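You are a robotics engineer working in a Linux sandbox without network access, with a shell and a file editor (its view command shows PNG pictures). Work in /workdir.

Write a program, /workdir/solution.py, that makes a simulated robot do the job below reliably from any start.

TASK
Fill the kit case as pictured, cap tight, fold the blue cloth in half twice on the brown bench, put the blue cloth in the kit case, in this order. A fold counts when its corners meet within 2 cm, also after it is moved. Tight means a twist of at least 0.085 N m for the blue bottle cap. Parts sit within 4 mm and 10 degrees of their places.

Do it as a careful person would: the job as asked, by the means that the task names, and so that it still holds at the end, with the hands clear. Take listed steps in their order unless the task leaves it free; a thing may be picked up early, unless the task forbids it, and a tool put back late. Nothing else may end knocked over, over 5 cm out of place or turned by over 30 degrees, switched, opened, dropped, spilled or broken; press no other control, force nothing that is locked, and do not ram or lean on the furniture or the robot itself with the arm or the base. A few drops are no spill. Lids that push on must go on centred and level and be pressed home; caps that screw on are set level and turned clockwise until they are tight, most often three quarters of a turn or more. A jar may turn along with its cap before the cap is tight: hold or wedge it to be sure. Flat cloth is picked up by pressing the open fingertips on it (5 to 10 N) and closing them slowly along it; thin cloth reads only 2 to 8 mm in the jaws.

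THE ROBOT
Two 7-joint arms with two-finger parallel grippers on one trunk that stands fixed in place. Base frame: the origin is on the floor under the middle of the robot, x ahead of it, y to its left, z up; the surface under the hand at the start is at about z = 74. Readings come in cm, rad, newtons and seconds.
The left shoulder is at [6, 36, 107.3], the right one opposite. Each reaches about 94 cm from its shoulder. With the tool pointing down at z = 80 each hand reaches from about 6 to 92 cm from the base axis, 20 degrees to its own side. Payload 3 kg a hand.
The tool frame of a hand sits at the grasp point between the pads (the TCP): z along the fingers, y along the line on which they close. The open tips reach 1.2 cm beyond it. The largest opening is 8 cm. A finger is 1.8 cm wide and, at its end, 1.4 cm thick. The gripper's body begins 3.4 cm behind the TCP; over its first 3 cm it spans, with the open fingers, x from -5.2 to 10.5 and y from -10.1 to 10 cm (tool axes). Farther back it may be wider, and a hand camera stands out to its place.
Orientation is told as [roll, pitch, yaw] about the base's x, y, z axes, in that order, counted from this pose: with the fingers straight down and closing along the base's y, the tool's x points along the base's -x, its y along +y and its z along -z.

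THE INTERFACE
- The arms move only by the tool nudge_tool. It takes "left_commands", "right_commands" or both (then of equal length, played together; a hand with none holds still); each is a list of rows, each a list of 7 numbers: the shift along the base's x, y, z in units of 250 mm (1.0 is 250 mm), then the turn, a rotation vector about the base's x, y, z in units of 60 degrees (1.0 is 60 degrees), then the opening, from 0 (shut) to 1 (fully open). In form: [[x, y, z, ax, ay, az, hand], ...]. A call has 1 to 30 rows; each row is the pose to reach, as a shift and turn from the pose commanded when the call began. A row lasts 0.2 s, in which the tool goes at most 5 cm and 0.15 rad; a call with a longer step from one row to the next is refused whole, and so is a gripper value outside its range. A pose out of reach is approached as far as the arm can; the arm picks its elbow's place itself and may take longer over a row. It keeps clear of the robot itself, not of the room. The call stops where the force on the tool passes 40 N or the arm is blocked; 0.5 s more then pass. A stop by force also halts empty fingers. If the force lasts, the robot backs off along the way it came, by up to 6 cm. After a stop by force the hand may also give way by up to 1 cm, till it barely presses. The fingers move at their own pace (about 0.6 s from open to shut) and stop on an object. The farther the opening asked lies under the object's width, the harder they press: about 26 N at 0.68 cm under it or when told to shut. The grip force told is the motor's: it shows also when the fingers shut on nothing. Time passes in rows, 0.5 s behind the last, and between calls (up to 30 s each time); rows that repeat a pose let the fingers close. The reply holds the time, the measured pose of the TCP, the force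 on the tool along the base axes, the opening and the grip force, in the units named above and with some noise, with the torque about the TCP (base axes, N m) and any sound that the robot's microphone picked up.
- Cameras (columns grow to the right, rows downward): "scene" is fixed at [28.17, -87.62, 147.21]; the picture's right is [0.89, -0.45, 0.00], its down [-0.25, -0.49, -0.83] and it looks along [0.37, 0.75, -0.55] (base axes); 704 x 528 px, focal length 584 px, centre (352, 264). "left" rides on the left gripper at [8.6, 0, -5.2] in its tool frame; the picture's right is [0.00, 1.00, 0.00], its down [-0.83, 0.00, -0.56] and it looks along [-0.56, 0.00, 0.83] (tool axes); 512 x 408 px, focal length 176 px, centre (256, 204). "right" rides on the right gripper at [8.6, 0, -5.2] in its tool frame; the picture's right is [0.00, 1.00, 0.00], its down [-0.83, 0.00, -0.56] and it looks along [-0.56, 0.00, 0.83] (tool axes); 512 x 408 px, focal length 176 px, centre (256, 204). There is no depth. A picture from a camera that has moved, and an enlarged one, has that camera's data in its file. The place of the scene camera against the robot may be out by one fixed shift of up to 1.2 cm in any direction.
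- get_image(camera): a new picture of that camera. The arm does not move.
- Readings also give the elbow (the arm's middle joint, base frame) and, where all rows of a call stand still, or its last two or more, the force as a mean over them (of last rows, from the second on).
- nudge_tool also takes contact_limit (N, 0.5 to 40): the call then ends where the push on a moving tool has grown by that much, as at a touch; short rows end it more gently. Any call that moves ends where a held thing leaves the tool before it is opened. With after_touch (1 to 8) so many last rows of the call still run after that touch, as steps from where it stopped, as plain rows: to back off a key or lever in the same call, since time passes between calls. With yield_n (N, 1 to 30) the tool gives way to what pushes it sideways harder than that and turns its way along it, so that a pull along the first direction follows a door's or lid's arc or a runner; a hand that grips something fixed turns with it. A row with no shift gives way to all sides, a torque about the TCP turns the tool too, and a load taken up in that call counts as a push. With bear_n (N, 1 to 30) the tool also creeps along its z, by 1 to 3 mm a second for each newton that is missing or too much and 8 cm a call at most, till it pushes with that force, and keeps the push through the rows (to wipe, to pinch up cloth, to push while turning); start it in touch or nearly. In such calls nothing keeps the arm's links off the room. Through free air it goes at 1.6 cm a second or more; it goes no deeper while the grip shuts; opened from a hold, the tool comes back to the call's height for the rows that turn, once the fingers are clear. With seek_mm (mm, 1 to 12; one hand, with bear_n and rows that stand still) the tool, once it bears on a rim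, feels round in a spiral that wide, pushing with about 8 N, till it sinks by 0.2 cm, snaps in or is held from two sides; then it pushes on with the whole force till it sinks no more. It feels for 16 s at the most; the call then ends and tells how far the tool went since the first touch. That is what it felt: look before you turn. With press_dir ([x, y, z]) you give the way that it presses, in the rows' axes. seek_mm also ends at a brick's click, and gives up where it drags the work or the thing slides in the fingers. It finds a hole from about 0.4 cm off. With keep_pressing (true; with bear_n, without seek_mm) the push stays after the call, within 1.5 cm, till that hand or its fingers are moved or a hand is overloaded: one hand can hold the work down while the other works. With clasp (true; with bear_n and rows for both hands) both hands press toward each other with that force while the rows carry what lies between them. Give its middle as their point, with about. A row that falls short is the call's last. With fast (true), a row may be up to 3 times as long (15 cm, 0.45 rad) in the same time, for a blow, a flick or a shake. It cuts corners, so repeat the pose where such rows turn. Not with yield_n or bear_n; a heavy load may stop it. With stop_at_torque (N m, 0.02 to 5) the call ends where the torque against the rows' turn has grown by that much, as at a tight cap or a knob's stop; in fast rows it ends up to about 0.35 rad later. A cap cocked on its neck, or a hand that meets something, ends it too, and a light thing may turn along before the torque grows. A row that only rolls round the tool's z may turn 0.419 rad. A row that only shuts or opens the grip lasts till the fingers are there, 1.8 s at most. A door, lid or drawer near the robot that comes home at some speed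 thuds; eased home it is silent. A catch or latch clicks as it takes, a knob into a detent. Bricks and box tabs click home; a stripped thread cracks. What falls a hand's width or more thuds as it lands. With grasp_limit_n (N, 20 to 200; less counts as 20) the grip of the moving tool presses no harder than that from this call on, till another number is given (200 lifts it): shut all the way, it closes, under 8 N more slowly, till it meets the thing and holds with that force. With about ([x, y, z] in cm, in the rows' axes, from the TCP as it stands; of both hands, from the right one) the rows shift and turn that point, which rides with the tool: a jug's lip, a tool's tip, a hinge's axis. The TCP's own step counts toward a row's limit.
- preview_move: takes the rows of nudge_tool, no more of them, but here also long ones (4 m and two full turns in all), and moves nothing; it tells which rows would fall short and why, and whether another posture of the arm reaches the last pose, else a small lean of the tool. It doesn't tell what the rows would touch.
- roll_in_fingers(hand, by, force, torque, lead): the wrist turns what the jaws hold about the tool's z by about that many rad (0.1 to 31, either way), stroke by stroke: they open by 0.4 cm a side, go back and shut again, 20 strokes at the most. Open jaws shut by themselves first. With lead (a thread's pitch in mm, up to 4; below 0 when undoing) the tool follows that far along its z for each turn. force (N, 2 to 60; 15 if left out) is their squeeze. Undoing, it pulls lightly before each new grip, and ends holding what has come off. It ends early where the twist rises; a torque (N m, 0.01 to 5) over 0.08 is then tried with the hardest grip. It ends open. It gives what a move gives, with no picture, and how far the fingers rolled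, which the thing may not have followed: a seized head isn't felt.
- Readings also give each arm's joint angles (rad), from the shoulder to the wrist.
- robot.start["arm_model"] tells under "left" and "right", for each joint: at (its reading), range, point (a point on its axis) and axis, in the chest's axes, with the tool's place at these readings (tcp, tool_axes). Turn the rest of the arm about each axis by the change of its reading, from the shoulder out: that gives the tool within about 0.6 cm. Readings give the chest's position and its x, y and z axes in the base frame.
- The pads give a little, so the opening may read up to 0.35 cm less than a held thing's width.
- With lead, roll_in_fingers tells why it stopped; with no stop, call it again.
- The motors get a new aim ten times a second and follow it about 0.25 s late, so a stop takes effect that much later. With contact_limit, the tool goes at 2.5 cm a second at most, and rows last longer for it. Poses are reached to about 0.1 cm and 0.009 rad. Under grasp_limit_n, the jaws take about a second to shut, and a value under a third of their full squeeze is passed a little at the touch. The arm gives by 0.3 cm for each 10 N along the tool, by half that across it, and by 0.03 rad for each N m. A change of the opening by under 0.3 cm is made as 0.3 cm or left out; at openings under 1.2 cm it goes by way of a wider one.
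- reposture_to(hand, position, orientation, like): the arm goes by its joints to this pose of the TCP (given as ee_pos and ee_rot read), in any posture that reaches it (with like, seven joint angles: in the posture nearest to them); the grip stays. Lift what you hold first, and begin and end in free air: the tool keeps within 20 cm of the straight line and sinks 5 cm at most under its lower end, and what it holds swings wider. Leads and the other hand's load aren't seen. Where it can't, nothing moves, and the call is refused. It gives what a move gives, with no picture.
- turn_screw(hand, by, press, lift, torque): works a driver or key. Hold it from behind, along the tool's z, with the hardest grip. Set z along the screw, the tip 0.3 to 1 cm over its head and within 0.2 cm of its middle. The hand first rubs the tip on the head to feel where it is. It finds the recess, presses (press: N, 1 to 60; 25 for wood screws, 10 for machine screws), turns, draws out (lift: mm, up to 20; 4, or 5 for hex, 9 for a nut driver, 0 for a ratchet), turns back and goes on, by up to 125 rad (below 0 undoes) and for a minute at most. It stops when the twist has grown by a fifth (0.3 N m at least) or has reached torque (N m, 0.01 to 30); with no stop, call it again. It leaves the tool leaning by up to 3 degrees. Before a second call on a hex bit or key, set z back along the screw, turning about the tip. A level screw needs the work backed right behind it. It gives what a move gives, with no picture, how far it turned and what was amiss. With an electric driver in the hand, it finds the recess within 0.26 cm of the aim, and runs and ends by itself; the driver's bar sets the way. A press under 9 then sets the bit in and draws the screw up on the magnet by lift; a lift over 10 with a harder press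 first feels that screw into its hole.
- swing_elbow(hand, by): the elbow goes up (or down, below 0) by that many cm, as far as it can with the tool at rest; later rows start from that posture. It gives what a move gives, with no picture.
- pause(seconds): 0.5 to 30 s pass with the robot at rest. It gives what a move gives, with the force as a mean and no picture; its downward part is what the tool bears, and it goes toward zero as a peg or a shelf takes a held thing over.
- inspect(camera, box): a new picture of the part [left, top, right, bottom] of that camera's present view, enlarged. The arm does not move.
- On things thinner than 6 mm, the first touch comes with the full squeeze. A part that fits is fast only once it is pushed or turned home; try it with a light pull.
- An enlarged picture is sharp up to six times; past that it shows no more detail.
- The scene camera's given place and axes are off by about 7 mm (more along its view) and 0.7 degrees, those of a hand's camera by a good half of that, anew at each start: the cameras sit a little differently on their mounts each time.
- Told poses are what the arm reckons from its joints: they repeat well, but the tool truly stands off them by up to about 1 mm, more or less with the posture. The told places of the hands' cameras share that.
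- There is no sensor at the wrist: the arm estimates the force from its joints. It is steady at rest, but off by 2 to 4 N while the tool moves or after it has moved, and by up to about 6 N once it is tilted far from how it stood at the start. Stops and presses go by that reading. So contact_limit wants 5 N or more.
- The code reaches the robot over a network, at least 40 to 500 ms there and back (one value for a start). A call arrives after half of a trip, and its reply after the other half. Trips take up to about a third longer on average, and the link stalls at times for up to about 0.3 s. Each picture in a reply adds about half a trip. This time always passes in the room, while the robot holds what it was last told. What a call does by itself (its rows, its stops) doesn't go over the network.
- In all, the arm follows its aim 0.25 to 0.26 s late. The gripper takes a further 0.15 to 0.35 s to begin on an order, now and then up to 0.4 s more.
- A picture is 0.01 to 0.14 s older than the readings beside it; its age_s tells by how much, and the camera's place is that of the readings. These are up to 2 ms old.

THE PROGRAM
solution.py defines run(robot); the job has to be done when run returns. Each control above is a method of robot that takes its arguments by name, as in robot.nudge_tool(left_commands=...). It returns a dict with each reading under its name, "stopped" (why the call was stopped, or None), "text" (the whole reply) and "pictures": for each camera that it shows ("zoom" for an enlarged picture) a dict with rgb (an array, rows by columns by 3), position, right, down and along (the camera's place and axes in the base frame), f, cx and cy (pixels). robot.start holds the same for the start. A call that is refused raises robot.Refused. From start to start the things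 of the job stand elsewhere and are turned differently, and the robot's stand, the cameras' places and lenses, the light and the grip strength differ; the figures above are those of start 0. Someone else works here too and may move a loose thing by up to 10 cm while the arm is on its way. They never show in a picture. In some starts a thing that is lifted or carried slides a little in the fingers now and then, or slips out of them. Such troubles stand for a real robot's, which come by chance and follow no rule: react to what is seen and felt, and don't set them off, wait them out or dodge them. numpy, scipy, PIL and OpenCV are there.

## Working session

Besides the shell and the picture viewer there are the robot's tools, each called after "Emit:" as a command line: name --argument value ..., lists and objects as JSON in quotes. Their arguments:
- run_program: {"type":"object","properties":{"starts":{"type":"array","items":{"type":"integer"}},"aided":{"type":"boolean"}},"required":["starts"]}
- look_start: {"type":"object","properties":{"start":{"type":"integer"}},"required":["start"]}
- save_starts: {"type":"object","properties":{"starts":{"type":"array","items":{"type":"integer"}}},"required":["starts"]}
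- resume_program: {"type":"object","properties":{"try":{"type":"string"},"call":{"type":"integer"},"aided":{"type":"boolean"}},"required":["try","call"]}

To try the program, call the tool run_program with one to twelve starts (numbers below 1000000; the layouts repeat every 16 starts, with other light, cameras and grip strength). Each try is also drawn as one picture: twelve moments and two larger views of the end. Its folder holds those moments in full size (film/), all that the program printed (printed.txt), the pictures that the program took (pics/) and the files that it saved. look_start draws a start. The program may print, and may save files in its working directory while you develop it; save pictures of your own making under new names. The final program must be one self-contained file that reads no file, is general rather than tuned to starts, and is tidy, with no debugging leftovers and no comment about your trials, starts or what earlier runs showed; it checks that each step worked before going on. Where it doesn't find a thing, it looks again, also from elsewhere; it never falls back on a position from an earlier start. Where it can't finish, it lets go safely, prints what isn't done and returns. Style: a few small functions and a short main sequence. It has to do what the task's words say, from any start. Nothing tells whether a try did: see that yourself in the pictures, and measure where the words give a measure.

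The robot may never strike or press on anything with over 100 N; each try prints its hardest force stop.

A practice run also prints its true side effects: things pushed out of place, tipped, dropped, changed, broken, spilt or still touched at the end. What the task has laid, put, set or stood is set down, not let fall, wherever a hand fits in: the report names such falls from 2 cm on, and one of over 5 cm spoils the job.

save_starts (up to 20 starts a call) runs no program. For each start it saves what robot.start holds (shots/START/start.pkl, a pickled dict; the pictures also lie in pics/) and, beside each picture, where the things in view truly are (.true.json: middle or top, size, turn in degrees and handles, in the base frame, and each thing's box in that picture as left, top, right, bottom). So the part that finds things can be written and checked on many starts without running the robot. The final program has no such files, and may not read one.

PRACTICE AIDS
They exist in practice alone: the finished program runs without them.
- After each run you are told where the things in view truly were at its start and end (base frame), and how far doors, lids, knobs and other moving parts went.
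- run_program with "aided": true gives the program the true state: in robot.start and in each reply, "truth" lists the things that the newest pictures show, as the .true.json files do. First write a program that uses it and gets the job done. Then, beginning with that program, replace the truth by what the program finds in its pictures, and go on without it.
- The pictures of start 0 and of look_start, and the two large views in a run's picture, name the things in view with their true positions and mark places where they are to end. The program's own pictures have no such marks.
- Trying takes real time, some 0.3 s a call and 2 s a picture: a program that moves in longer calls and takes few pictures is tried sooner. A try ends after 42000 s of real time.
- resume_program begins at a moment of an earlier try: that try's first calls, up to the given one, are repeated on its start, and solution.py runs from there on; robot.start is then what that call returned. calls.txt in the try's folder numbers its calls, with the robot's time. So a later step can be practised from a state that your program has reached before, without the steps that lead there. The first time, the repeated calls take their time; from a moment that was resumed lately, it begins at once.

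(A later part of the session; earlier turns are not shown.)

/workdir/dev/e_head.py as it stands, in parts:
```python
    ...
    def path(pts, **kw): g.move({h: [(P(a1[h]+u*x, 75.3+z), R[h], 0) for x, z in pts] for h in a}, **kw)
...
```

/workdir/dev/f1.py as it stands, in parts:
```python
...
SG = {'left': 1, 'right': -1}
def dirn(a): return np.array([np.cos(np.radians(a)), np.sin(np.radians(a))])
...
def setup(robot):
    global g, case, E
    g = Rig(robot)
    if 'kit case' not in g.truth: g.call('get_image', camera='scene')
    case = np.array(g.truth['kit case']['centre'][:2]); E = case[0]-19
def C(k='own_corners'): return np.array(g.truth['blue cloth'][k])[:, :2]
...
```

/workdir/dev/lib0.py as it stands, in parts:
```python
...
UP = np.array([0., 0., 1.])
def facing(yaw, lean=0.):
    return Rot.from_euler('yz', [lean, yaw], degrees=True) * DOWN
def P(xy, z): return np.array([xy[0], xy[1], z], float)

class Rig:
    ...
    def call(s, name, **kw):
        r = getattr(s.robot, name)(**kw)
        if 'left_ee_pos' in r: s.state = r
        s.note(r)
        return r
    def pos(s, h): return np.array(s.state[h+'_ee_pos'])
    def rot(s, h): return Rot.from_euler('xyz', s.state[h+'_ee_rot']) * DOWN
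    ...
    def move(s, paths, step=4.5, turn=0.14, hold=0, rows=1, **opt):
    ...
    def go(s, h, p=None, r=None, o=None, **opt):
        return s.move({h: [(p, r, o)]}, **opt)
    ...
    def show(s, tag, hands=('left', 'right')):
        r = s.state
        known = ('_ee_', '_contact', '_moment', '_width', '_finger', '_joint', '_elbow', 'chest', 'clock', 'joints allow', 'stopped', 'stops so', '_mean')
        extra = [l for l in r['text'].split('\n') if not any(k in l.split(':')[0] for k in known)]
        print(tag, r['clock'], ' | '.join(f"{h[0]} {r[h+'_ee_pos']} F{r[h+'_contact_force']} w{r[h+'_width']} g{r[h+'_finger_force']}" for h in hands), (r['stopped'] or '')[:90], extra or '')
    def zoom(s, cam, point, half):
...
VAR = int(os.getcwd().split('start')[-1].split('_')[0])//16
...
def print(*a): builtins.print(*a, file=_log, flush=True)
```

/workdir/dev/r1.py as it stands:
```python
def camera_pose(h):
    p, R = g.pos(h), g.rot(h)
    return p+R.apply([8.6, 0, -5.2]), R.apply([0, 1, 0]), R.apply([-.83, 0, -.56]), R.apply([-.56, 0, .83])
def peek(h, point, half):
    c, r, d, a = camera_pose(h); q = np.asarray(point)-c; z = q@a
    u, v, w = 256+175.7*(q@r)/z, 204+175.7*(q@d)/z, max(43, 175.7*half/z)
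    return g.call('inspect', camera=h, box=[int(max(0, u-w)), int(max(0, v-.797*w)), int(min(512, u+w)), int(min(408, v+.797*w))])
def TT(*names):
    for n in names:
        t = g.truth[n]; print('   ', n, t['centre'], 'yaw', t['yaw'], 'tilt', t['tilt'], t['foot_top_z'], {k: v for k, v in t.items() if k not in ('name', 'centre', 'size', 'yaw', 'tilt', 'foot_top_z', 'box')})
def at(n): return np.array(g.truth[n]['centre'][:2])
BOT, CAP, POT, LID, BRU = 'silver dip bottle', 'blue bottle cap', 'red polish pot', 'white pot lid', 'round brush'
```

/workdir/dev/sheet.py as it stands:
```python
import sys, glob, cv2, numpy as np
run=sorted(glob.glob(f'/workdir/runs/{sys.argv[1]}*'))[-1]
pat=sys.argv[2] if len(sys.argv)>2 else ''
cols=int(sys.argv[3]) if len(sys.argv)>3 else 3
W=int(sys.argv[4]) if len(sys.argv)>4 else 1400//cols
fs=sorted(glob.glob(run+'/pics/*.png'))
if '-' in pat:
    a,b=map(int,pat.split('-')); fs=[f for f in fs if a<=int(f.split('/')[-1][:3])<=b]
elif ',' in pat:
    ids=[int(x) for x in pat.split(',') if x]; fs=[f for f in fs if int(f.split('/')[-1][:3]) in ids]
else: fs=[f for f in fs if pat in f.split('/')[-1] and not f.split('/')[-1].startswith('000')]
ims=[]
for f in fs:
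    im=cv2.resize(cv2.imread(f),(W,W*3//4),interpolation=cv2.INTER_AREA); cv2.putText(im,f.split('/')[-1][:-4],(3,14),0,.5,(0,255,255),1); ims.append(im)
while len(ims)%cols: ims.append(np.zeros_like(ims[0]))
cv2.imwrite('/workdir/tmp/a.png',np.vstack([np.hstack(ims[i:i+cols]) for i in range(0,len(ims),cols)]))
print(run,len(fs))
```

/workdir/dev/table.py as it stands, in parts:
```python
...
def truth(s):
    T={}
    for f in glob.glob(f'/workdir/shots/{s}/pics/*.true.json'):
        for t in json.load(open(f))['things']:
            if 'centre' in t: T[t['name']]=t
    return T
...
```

Emit:
run_program --starts '[0]' --aided true

```text
start 0: the program ran to its end; ended at 48 s after 34 calls; force stops 0; side effects: none; picture: runs/028_start0/film.png
truly, at the start (base frame, cm): silver dip bottle middle [71.6, 45.4, 77.6], turned 162.0 degrees; red polish pot middle [42.6, 40.7, 76.1], turned 57.0 degrees; round brush middle [70.7, 36.8, 79.2], turned 89.0 degrees; blue bottle cap middle [42.3, 31.1, 74.8], turned 29.0 degrees; white pot lid middle [52.6, 33.1, 74.5], turned 79.0 degrees; blue cloth middle [51.8, 6.5, 74.0], its own corners [[35.5, 21.6, 74.1], [36.8, -8.7, 74.1], [67.1, -8.0, 74.1], [65.9, 22.2, 74.1]], 100% lying open; brown bench top [64.0, 8.0, 74.0], turned -90.0 degrees; kit case top [46.0, -22.0, 74.4], turned -90.0 degrees; brush block middle [70.7, 36.8, 75.2], turned -91.0 degrees; kit case middle [49.0, -22.0, 75.5], turned -90.0 degrees
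truly, at the end (base frame, cm): silver dip bottle middle [71.6, 45.4, 77.6], turned 162.0 degrees; red polish pot middle [42.6, 40.7, 76.1], turned 57.0 degrees; round brush middle [60.8, 36.9, 78.7], turned 88.0 degrees; blue bottle cap middle [42.3, 31.1, 74.8], turned 29.0 degrees; white pot lid middle [52.6, 33.1, 74.5], turned 79.0 degrees; blue cloth middle [51.8, 6.5, 74.0], its own corners [[35.5, 21.6, 74.1], [36.8, -8.7, 74.1], [67.1, -8.0, 74.1], [65.9, 22.2, 74.1]], 100% lying open; brown bench top [64.0, 8.0, 74.0], turned -90.0 degrees; kit case top [46.0, -22.0, 74.4], turned -90.0 degrees; kit case middle [49.0, -22.0, 75.5], turned -90.0 degrees; brush block middle [70.7, 36.8, 75.2], turned -92.0 degrees; care kit leaflet middle [84.4, -3.9, 87.3], turned -85.0 degrees
```

```bash
cd /workdir; cat runs/028_start0/log.txt; python3 dev/sheet.py 028 "" 4 400; ls runs/028_start0/pics
```

```text
at 23.2 l [70.66, 36.88, 81.08] F[0.6, -0.9, 0.0] w4.01 g0.0  
shut 25.3 l [70.69, 36.73, 81.06] F[0.7, -0.5, -0.5] w1.2 g25.6  
    round brush [70.7, 36.8, 79.2] yaw 88.0 tilt 1 [74.5, 83.9] {}
lift 27.3 l [70.7, 36.75, 85.99] F[-0.3, 0.3, -1.3] w1.25 g25.8  
    round brush [70.7, 36.9, 84.2] yaw 88.0 tilt 1 [79.4, 88.9] {}
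STOP 33.9 stopped in row 11 (left hand): the force on the tool changed by as much as was asked; the commanded pose now l
down 33.9 l [60.74, 36.8, 80.55] F[0.2, 0.3, 0.6] w1.25 g26.0 stopped in row 11 (left hand): the force on the tool changed by as much as was asked; the  
    round brush [60.8, 36.9, 78.7] yaw 88.0 tilt 0 [74.0, 83.4] {}
/workdir/runs/028_start0 13
000_left.json
000_left.png
000_right.json
000_right.png
000_scene.json
000_scene.png
003_zoom.json
003_zoom.png
007_zoom.json
007_zoom.png
011_zoom.json
011_zoom.png
015_zoom.json
015_zoom.png
017_zoom.json
017_zoom.png
021_zoom.json
021_zoom.png
023_zoom.json
023_zoom.png
031_zoom.json
031_zoom.png
032_zoom.json
032_zoom.png
034_zoom.json
034_zoom.png
037_zoom.json
037_zoom.png
039_zoom.json
039_zoom.png
042_zoom.json
042_zoom.png
```

View /workdir/tmp/a.png

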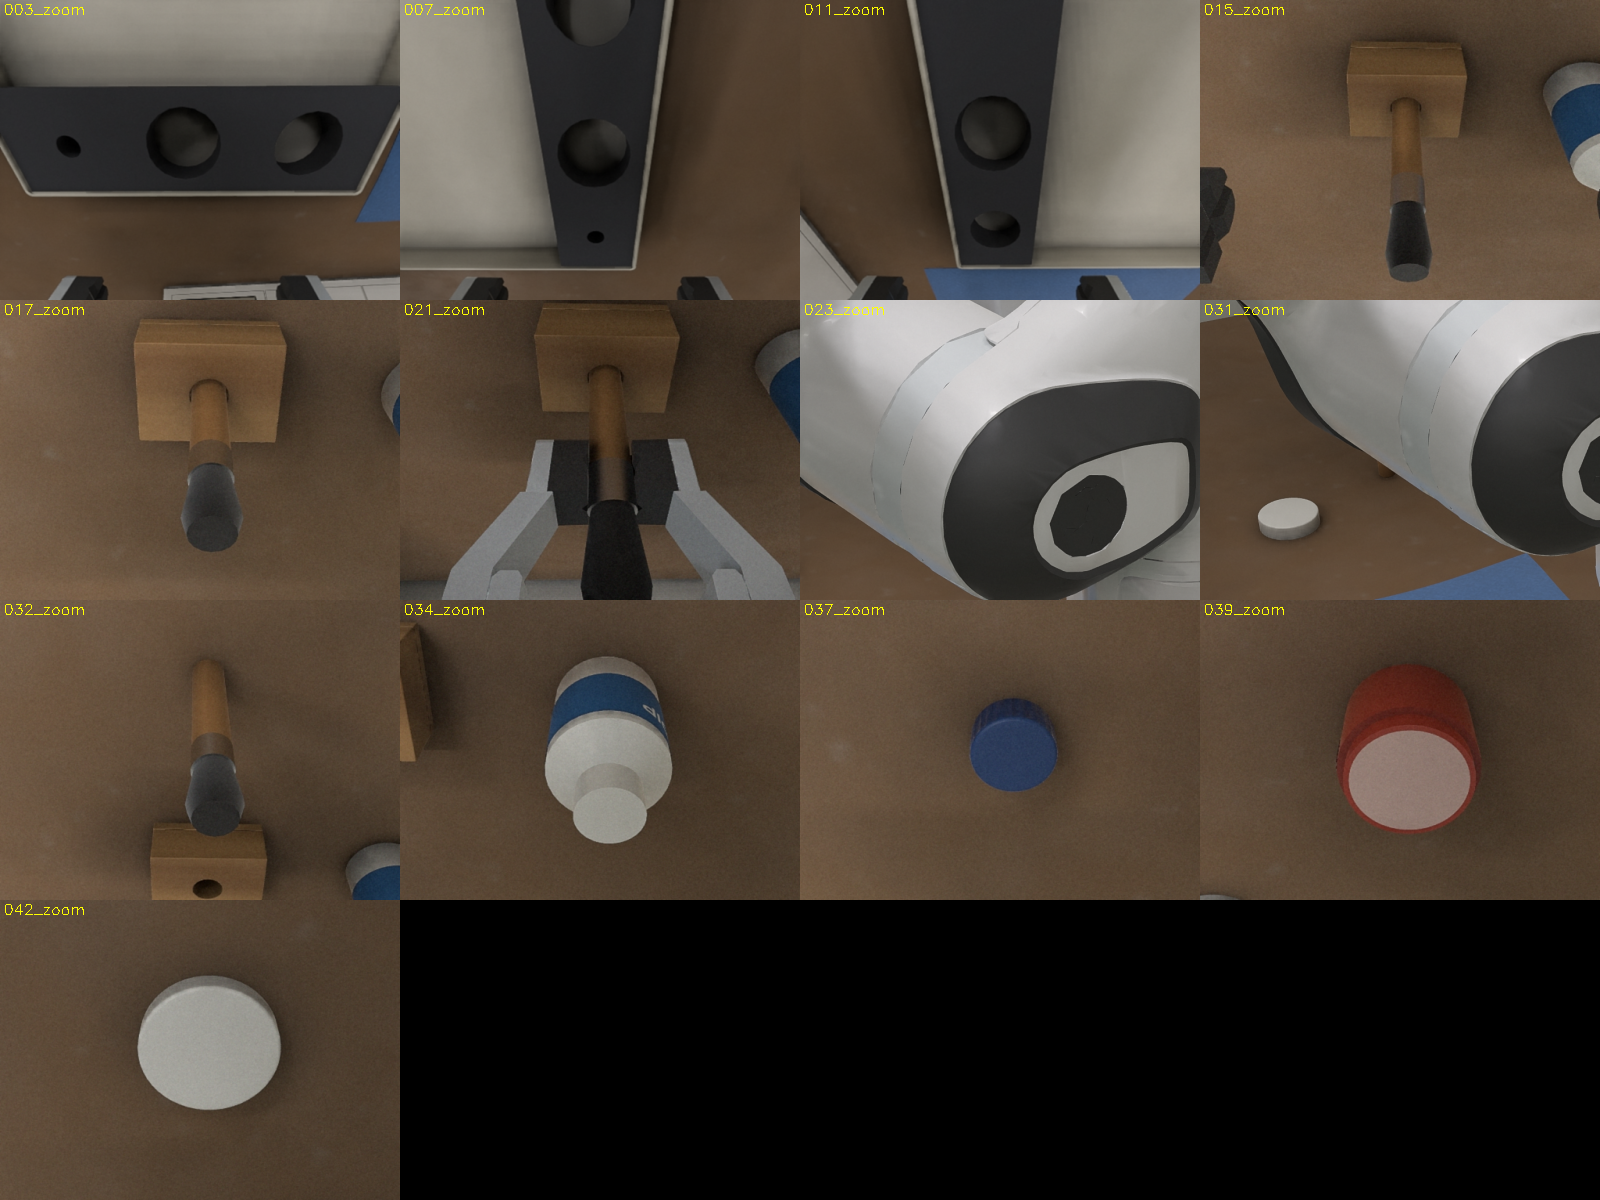

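```bash
cd /workdir; cat > dev/vis.py <<'E'
import json, cv2, numpy as np, glob
def load(f):
    f=f.replace('.png','').replace('.json','')
    c={k:(np.array(v,float) if isinstance(v,list) else v) for k,v in json.load(open(f+'.json')).items()}
    c['rgb']=cv2.imread(f+'.png')[...,::-1].copy(); return c
def project(c,p):
    d=np.asarray(p,float)-c['position']; z=d@c['along']
    return np.stack([c['cx']+c['f']*(d@c['right'])/z, c['cy']+c['f']*(d@c['down'])/z],-1)
def plan(c,mid,half,z,res):
    xs=mid[0]+np.arange(-half[0],half[0],res); ys=mid[1]+np.arange(-half[1],half[1],res)
    G=np.stack(np.meshgrid(xs,ys,[z],indexing='ij'),-1)[:,:,0]
    uv=(project(c,G)-.5).astype(np.float32)
    return cv2.remap(c['rgb'],uv[...,0],uv[...,1],cv2.INTER_LINEAR),G
E
python3 - <<'E'
import sys; sys.path.insert(0,'/workdir/dev')
from vis import *
ims=[]
for n in ('003','007','011'):
    c=load(f'/workdir/runs/028_start0/pics/{n}_zoom'); print({k:v for k,v in c.items() if k!='rgb'})
    im,G=plan(c,(59.5,-22),(5,12),76.5,.025)
    im=(255*(im/255.)**.5).astype(np.uint8)
    for k in range(0,im.shape[0],40): im[k,::4]=(255,255,0)
    for k in range(0,im.shape[1],40): im[::4,k]=(255,255,0)
    ims.append(im)
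cv2.imwrite('/workdir/tmp/a.png',np.vstack(ims)[...,::-1])
E
```

```text
{'position': array([ 55.98, -21.93,  89.15]), 'right': array([0.0013, 1.    , 0.0021]), 'down': array([ 0.8251, -0.0023,  0.5649]), 'along': array([ 0.5649,  0.001 , -0.8251]), 'f': 267.5, 'cx': 256.0, 'cy': 292.3, 'age_s': 0.047}
{'position': array([ 59.63, -18.46,  89.17]), 'right': array([ 1.0e+00, -7.0e-04, -2.9e-03]), 'down': array([ 0.0011, -0.8271,  0.562 ]), 'along': array([-0.0028, -0.562 , -0.8271]), 'f': 268.5, 'cx': 256.8, 'cy': 293.4, 'age_s': 0.034}
{'position': array([ 59.4 , -25.48,  89.2 ]), 'right': array([-1.    ,  0.0032, -0.0031]), 'down': array([0.0009, 0.8272, 0.5619]), 'along': array([ 0.0044,  0.5619, -0.8272]), 'f': 267.5, 'cx': 256.0, 'cy': 292.3, 'age_s': 0.016}
```

View /workdir/tmp/a.png

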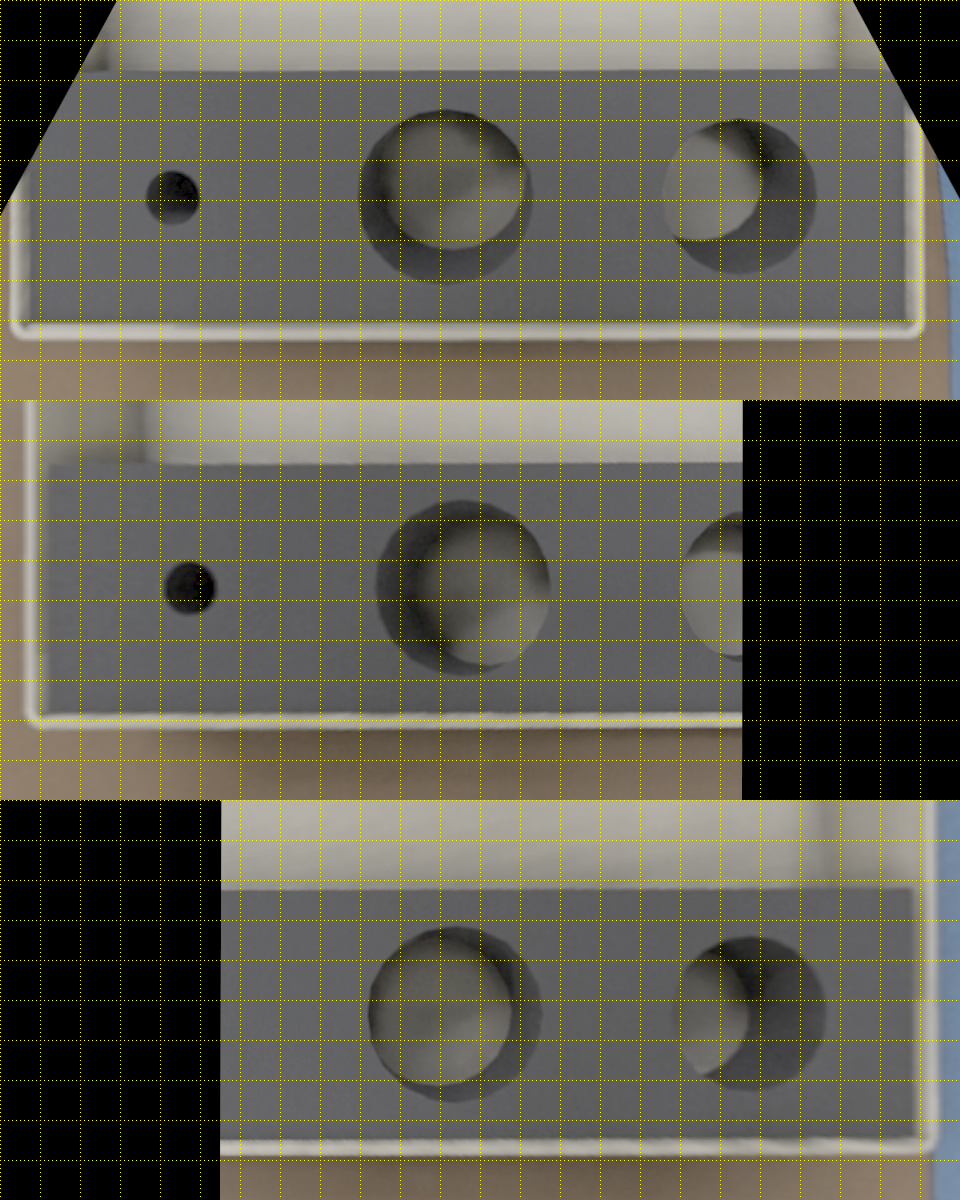

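```bash
cd /workdir/dev; cat >> r1.py <<'E'
SHOULDER = {'left': np.array([6., 36]), 'right': np.array([6., -36])}
PARTS = {BOT: (3.4, 7.2, 4.4), CAP: (2.5, 1.6, 1.45), POT: (3.9, 4.3, 4.05), LID: (4.1, 1., 1.4), BRU: (1.3, 9.4, 6.5)}
HOLE = {BOT: (10.35, 6.44), POT: (10.35, -.5), BRU: (10.35, -6.93)}
done = set()
def boxgap(a, b, a0, a1, w): return np.hypot(np.maximum(0, np.maximum(a0-a, a-a1)), np.maximum(0, abs(b)-w))
def room(n, xy, yaw):
    w, H, z = PARTS[n]; gaps = [3]
    obs = [(at(k), PARTS[k][0]/2, PARTS[k][1]) for k in PARTS if k != n and k not in done]+([(at('brush block'), 3.2, 2.5)] if n != BRU or np.linalg.norm(xy-at('brush block')) > 1 else [])
    for p, r, top in obs:
        a, b = -(p-xy)@dirn(yaw), (p-xy)@dirn(yaw+90)
        gaps.append(min(boxgap(a, b, -1.2, 1.2, w/2+3.6), np.hypot(a, b)-w/2)-r)
        if top > z+2.8: gaps.append(min(boxgap(a, b, -4.5, 4, 10.1), boxgap(a, b, 0, 10.5, 3))-r)
    return min(gaps)
def best_yaw(n, xy, like): return max(range(-135, 106, 15), key=lambda y: room(n, xy, y)-abs(y-like)/200)
def spot(n):
    c = C(); pts = [np.array([x, y]) for x in np.arange(E+7, E+36, 2.) for y in np.arange(c[:, 1].max()+5, 45, 2.)]
    pts = [p for p in pts if np.linalg.norm(p-SHOULDER['right']) < 77 and np.linalg.norm(p-SHOULDER['left']) > 30]
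    return max(pts, key=lambda p: room(n, p, best_yaw(n, p, 45))-np.linalg.norm(p-SHOULDER['right'])/30)
def park(h):
    g.go(h, P(SHOULDER[h]+(32, 10*SG[h]), 100), facing(0), 8)
def inhand(h, n, tag):
    peek(h, g.pos(h)-UP, 6); t = g.truth[n]
    d = g.rot(h).inv().apply(np.array(t['centre'])-g.pos(h))-(0, 0, PARTS[n][2]-PARTS[n][1]/2)
    print('  ', tag, n.split()[-1], d.round(2), 'tilt', t['tilt'], 'w', g.state[h+'_width'])
def pick(h, n, like):
    w, H, z = PARTS[n]; xy = at(n); yaw = best_yaw(n, xy, like)
    g.go(h, P(xy, 89), facing(yaw), 8); peek(h, P(xy, 74+H/2), 7)
    if np.linalg.norm(at(n)-xy) > 1: print('MOVED', n, xy, at(n)); return pick(h, n, like)
    xy = at(n); z += g.truth[n]['foot_top_z'][0]
    print('pick', h, n, xy, yaw, 'room %.1f' % room(n, xy, yaw))
    g.move({h: [(P(xy, z+k), None, w+2) for k in (6, 3, 1.5, .5, 0)]+[(None, None, None), (None, None, 0)]}, step=2)
    g.move({h: [(P(xy, z+1), None, 0), (P(xy, 86+PARTS[n][2]), None, 0)]}, step=2); inhand(h, n, 'lift')
def put(h, n, xy, yaw, floor, rim=None):
    w, H, z = PARTS[n]
    g.go(h, P(xy, 86+z), facing(yaw), step=3)
    g.move({h: [(P(xy, (rim or floor)+z+k), None, 0) for k in (3, 1.5, .7)]}, step=2); inhand(h, n, 'over')
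    g.go(h, P(xy, floor+z-.4), step=.2, contact_limit=6); g.show('  touch', [h])
def let_go(h, n):
    g.move({h: [(None, None, PARTS[n][0]+k) for k in (-.2, .3, .8, 1.5, 2, 2)]+[(P(g.aim[h][0], 89), None, None)]}, step=2)
    peek(h, P(g.pos(h), 78), 7); TT(n)
def fetch(n):
    if np.linalg.norm(at(n)-SHOULDER['right']) > 76:
        pick('left', n, 0); s = spot(n); put('left', n, s, best_yaw(n, s, 0), 74); let_go('left', n); park('left')
    pick('right', n, 70); done.add(n)
def insert(n):
    fetch(n); put('right', n, at('kit case')+HOLE[n], 90, 74.4, 77); let_go('right', n)
def sound(): return [l[:200] for l in g.state['text'].split('\n') if 'sound' in l or 'click' in l or 'heard' in l]
E
cat > e13.py <<'E'
def run(robot):
    setup(robot); h = 'right'; park('left'); park('right')
    insert(BOT); b = g.aim[h][0][:2]
    fetch(CAP); put(h, CAP, b, 90, 80, 81.6); peek(h, g.pos(h), 6); TT(BOT, CAP)
    if VAR == 0:
        for k in range(3):
            r = g.call('roll_in_fingers', hand=h, by=4, force=15, torque=.12, lead=3); g.show('roll', [h]); peek(h, g.pos(h), 6); TT(BOT, CAP)
        g.aim[h] = (g.pos(h), g.rot(h)); g.opening[h] = 4
    else:
        for k in range(5):
            g.go(h, None, Rot.from_euler('z', -60, degrees=True)*g.aim[h][1], turn=.15, bear_n=(0, 5, 20)[VAR], stop_at_torque=.15, hold=2); g.show('turn', [h]); print(g.state[h+'_moment']); peek(h, g.pos(h), 6); TT(BOT, CAP)
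    let_go(h, CAP)
    if VAR: g.go(h, None, Rot.from_euler('z', 150, degrees=True)*g.aim[h][1])
    insert(POT); b = g.aim[h][0][:2]
    fetch(LID); put(h, LID, b, 90, 77.6, 78.7); peek(h, g.pos(h), 6); TT(POT, LID)
    if VAR == 0:
        g.go(h, rows=12, bear_n=30); g.show('press', [h]); print(g.state['text']); let_go(h, LID)
    else:
        let_go(h, LID); g.move({h: [(P(b, 84), None, 1.5), (P(b, 81.5), None, 1.5)]}, step=1.5); g.go(h, P(b, 79.5), step=.2, contact_limit=6); g.show('  touch', [h])
        g.go(h, rows=12, bear_n=30); g.show('press', [h]); g.go(h, P(b, 89), step=2); peek(h, P(b, 78), 7); TT(LID)
    insert(BRU); g.zoom('scene', P(case+(10, 0), 78), 12); TT(*PARTS)
E
cat lib0.py f1.py f6.py r1.py e13.py > ../solution.py
```

```text
(no output)
```

Emit:
run_program --starts '[2,18,34]' --aided true

```text
start 2: the program ran to its end; ended at 254 s after 103 calls; force stops 0; side effects: none; picture: runs/029_start2/film.png
truly, at the start (base frame, cm): silver dip bottle middle [42.5, 35.9, 77.6], turned 15.0 degrees; red polish pot middle [39.1, 20.5, 76.1], turned -105.0 degrees; round brush middle [58.3, 29.7, 79.2], turned 72.0 degrees; blue bottle cap middle [45.2, 17.8, 74.8], turned 147.0 degrees; white pot lid middle [51.2, 25.2, 74.5], turned -174.0 degrees; blue cloth middle [47.2, -3.1, 74.0], its own corners [[30.1, 11.1, 74.1], [33.0, -19.0, 74.1], [63.3, -16.7, 74.1], [60.4, 13.4, 74.1]], 100% lying open; brown bench top [59.0, -2.0, 74.0], turned -90.0 degrees; kit case top [41.0, -32.0, 74.4], turned -90.0 degrees; brush block middle [58.3, 29.7, 75.2], turned -108.0 degrees; care kit leaflet middle [77.1, 8.0, 87.3], turned -101.0 degrees; kit case middle [44.0, -32.0, 75.5], turned -90.0 degrees
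truly, at the end (base frame, cm): silver dip bottle middle [54.3, -25.6, 78.0], turned 180.0 degrees; red polish pot middle [54.5, -32.5, 76.5], turned -90.0 degrees; round brush middle [54.5, -39.1, 79.1], turned 105.0 degrees; blue bottle cap middle [54.3, -25.6, 81.4], turned -105.0 degrees; white pot lid middle [54.5, -32.5, 78.5], turned 171.0 degrees; blue cloth middle [47.2, -3.1, 74.0], its own corners [[30.1, 11.1, 74.1], [33.0, -19.0, 74.1], [63.3, -16.7, 74.1], [60.4, 13.4, 74.1]], 100% lying open; brown bench top [59.0, -2.0, 74.0], turned -90.0 degrees; kit case top [40.9, -32.0, 74.4], turned -90.0 degrees; kit case middle [43.9, -32.0, 75.5], turned -90.0 degrees; brush block middle [58.4, 29.8, 75.2], turned -107.0 degrees

start 18: the program ran to its end; ended at 209 s after 112 calls; force stops 0; side effects: none; picture: runs/029_start18/film.png
truly, at the start (base frame, cm): silver dip bottle middle [42.5, 35.9, 77.6], turned 15.0 degrees; red polish pot middle [39.1, 20.5, 76.1], turned -105.0 degrees; round brush middle [58.3, 29.7, 79.2], turned 72.0 degrees; blue bottle cap middle [45.2, 17.8, 74.8], turned 147.0 degrees; white pot lid middle [51.2, 25.2, 74.5], turned -174.0 degrees; blue cloth middle [47.2, -3.1, 74.0], its own corners [[30.1, 11.1, 74.1], [33.0, -19.0, 74.1], [63.3, -16.7, 74.1], [60.4, 13.4, 74.1]], 100% lying open; brown bench top [59.0, -2.0, 74.0], turned -90.0 degrees; kit case top [41.0, -32.0, 74.4], turned -90.0 degrees; brush block middle [58.3, 29.7, 75.2], turned -108.0 degrees; kit case middle [44.0, -32.0, 75.5], turned -90.0 degrees; care kit leaflet middle [77.1, 8.0, 87.3], turned -101.0 degrees
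truly, at the end (base frame, cm): silver dip bottle middle [54.4, -25.7, 78.0], turned 60.0 degrees; red polish pot middle [54.5, -32.6, 76.5], turned -91.0 degrees; round brush middle [54.5, -39.1, 79.1], turned 73.0 degrees; blue bottle cap middle [59.9, -27.5, 74.8], turned -37.0 degrees; white pot lid middle [54.5, -32.6, 78.5], turned 171.0 degrees; blue cloth middle [47.2, -3.1, 74.0], its own corners [[30.1, 11.1, 74.1], [33.0, -19.0, 74.1], [63.3, -16.7, 74.1], [60.4, 13.4, 74.1]], 100% lying open; brown bench top [59.0, -2.0, 74.0], turned -90.0 degrees; kit case top [41.1, -32.1, 74.4], turned -90.0 degrees; kit case middle [44.1, -32.1, 75.5], turned -90.0 degrees; brush block middle [58.3, 29.7, 75.2], turned -108.0 degrees

start 34: the program ran to its end; ended at 237 s after 112 calls; force stops 0; side effects: none; picture: runs/029_start34/film.png
truly, at the start (base frame, cm): silver dip bottle middle [42.5, 35.9, 77.6], turned 15.0 degrees; red polish pot middle [39.1, 20.5, 76.1], turned -105.0 degrees; round brush middle [58.3, 29.7, 79.2], turned 72.0 degrees; blue bottle cap middle [45.2, 17.8, 74.8], turned 147.0 degrees; white pot lid middle [51.2, 25.2, 74.5], turned -174.0 degrees; blue cloth middle [47.2, -3.1, 74.0], its own corners [[30.1, 11.1, 74.1], [33.0, -19.0, 74.1], [63.3, -16.7, 74.1], [60.4, 13.4, 74.1]], 100% lying open; brown bench top [59.0, -2.0, 74.0], turned -90.0 degrees; kit case top [41.0, -32.0, 74.4], turned -90.0 degrees; brush block middle [58.3, 29.7, 75.2], turned -108.0 degrees; kit case middle [44.0, -32.0, 75.5], turned -90.0 degrees; care kit leaflet middle [77.0, 8.0, 87.3], turned -101.0 degrees
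truly, at the end (base frame, cm): silver dip bottle middle [54.4, -25.5, 78.0], turned 55.0 degrees; red polish pot middle [54.3, -32.6, 76.5], turned -89.0 degrees; round brush middle [54.5, -39.0, 79.1], turned 75.0 degrees; blue bottle cap middle [54.4, -25.5, 81.3], turned -26.0 degrees; white pot lid middle [54.3, -32.6, 78.5], turned 171.0 degrees; blue cloth middle [47.2, -3.1, 74.0], its own corners [[30.1, 11.1, 74.1], [33.0, -19.0, 74.1], [63.3, -16.7, 74.1], [60.4, 13.4, 74.1]], 100% lying open; brown bench top [59.0, -2.0, 74.0], turned -90.0 degrees; kit case top [41.0, -32.0, 74.4], turned -90.0 degrees; kit case middle [44.0, -32.0, 75.5], turned -90.0 degrees; brush block middle [58.3, 29.7, 75.2], turned -108.0 degrees
```

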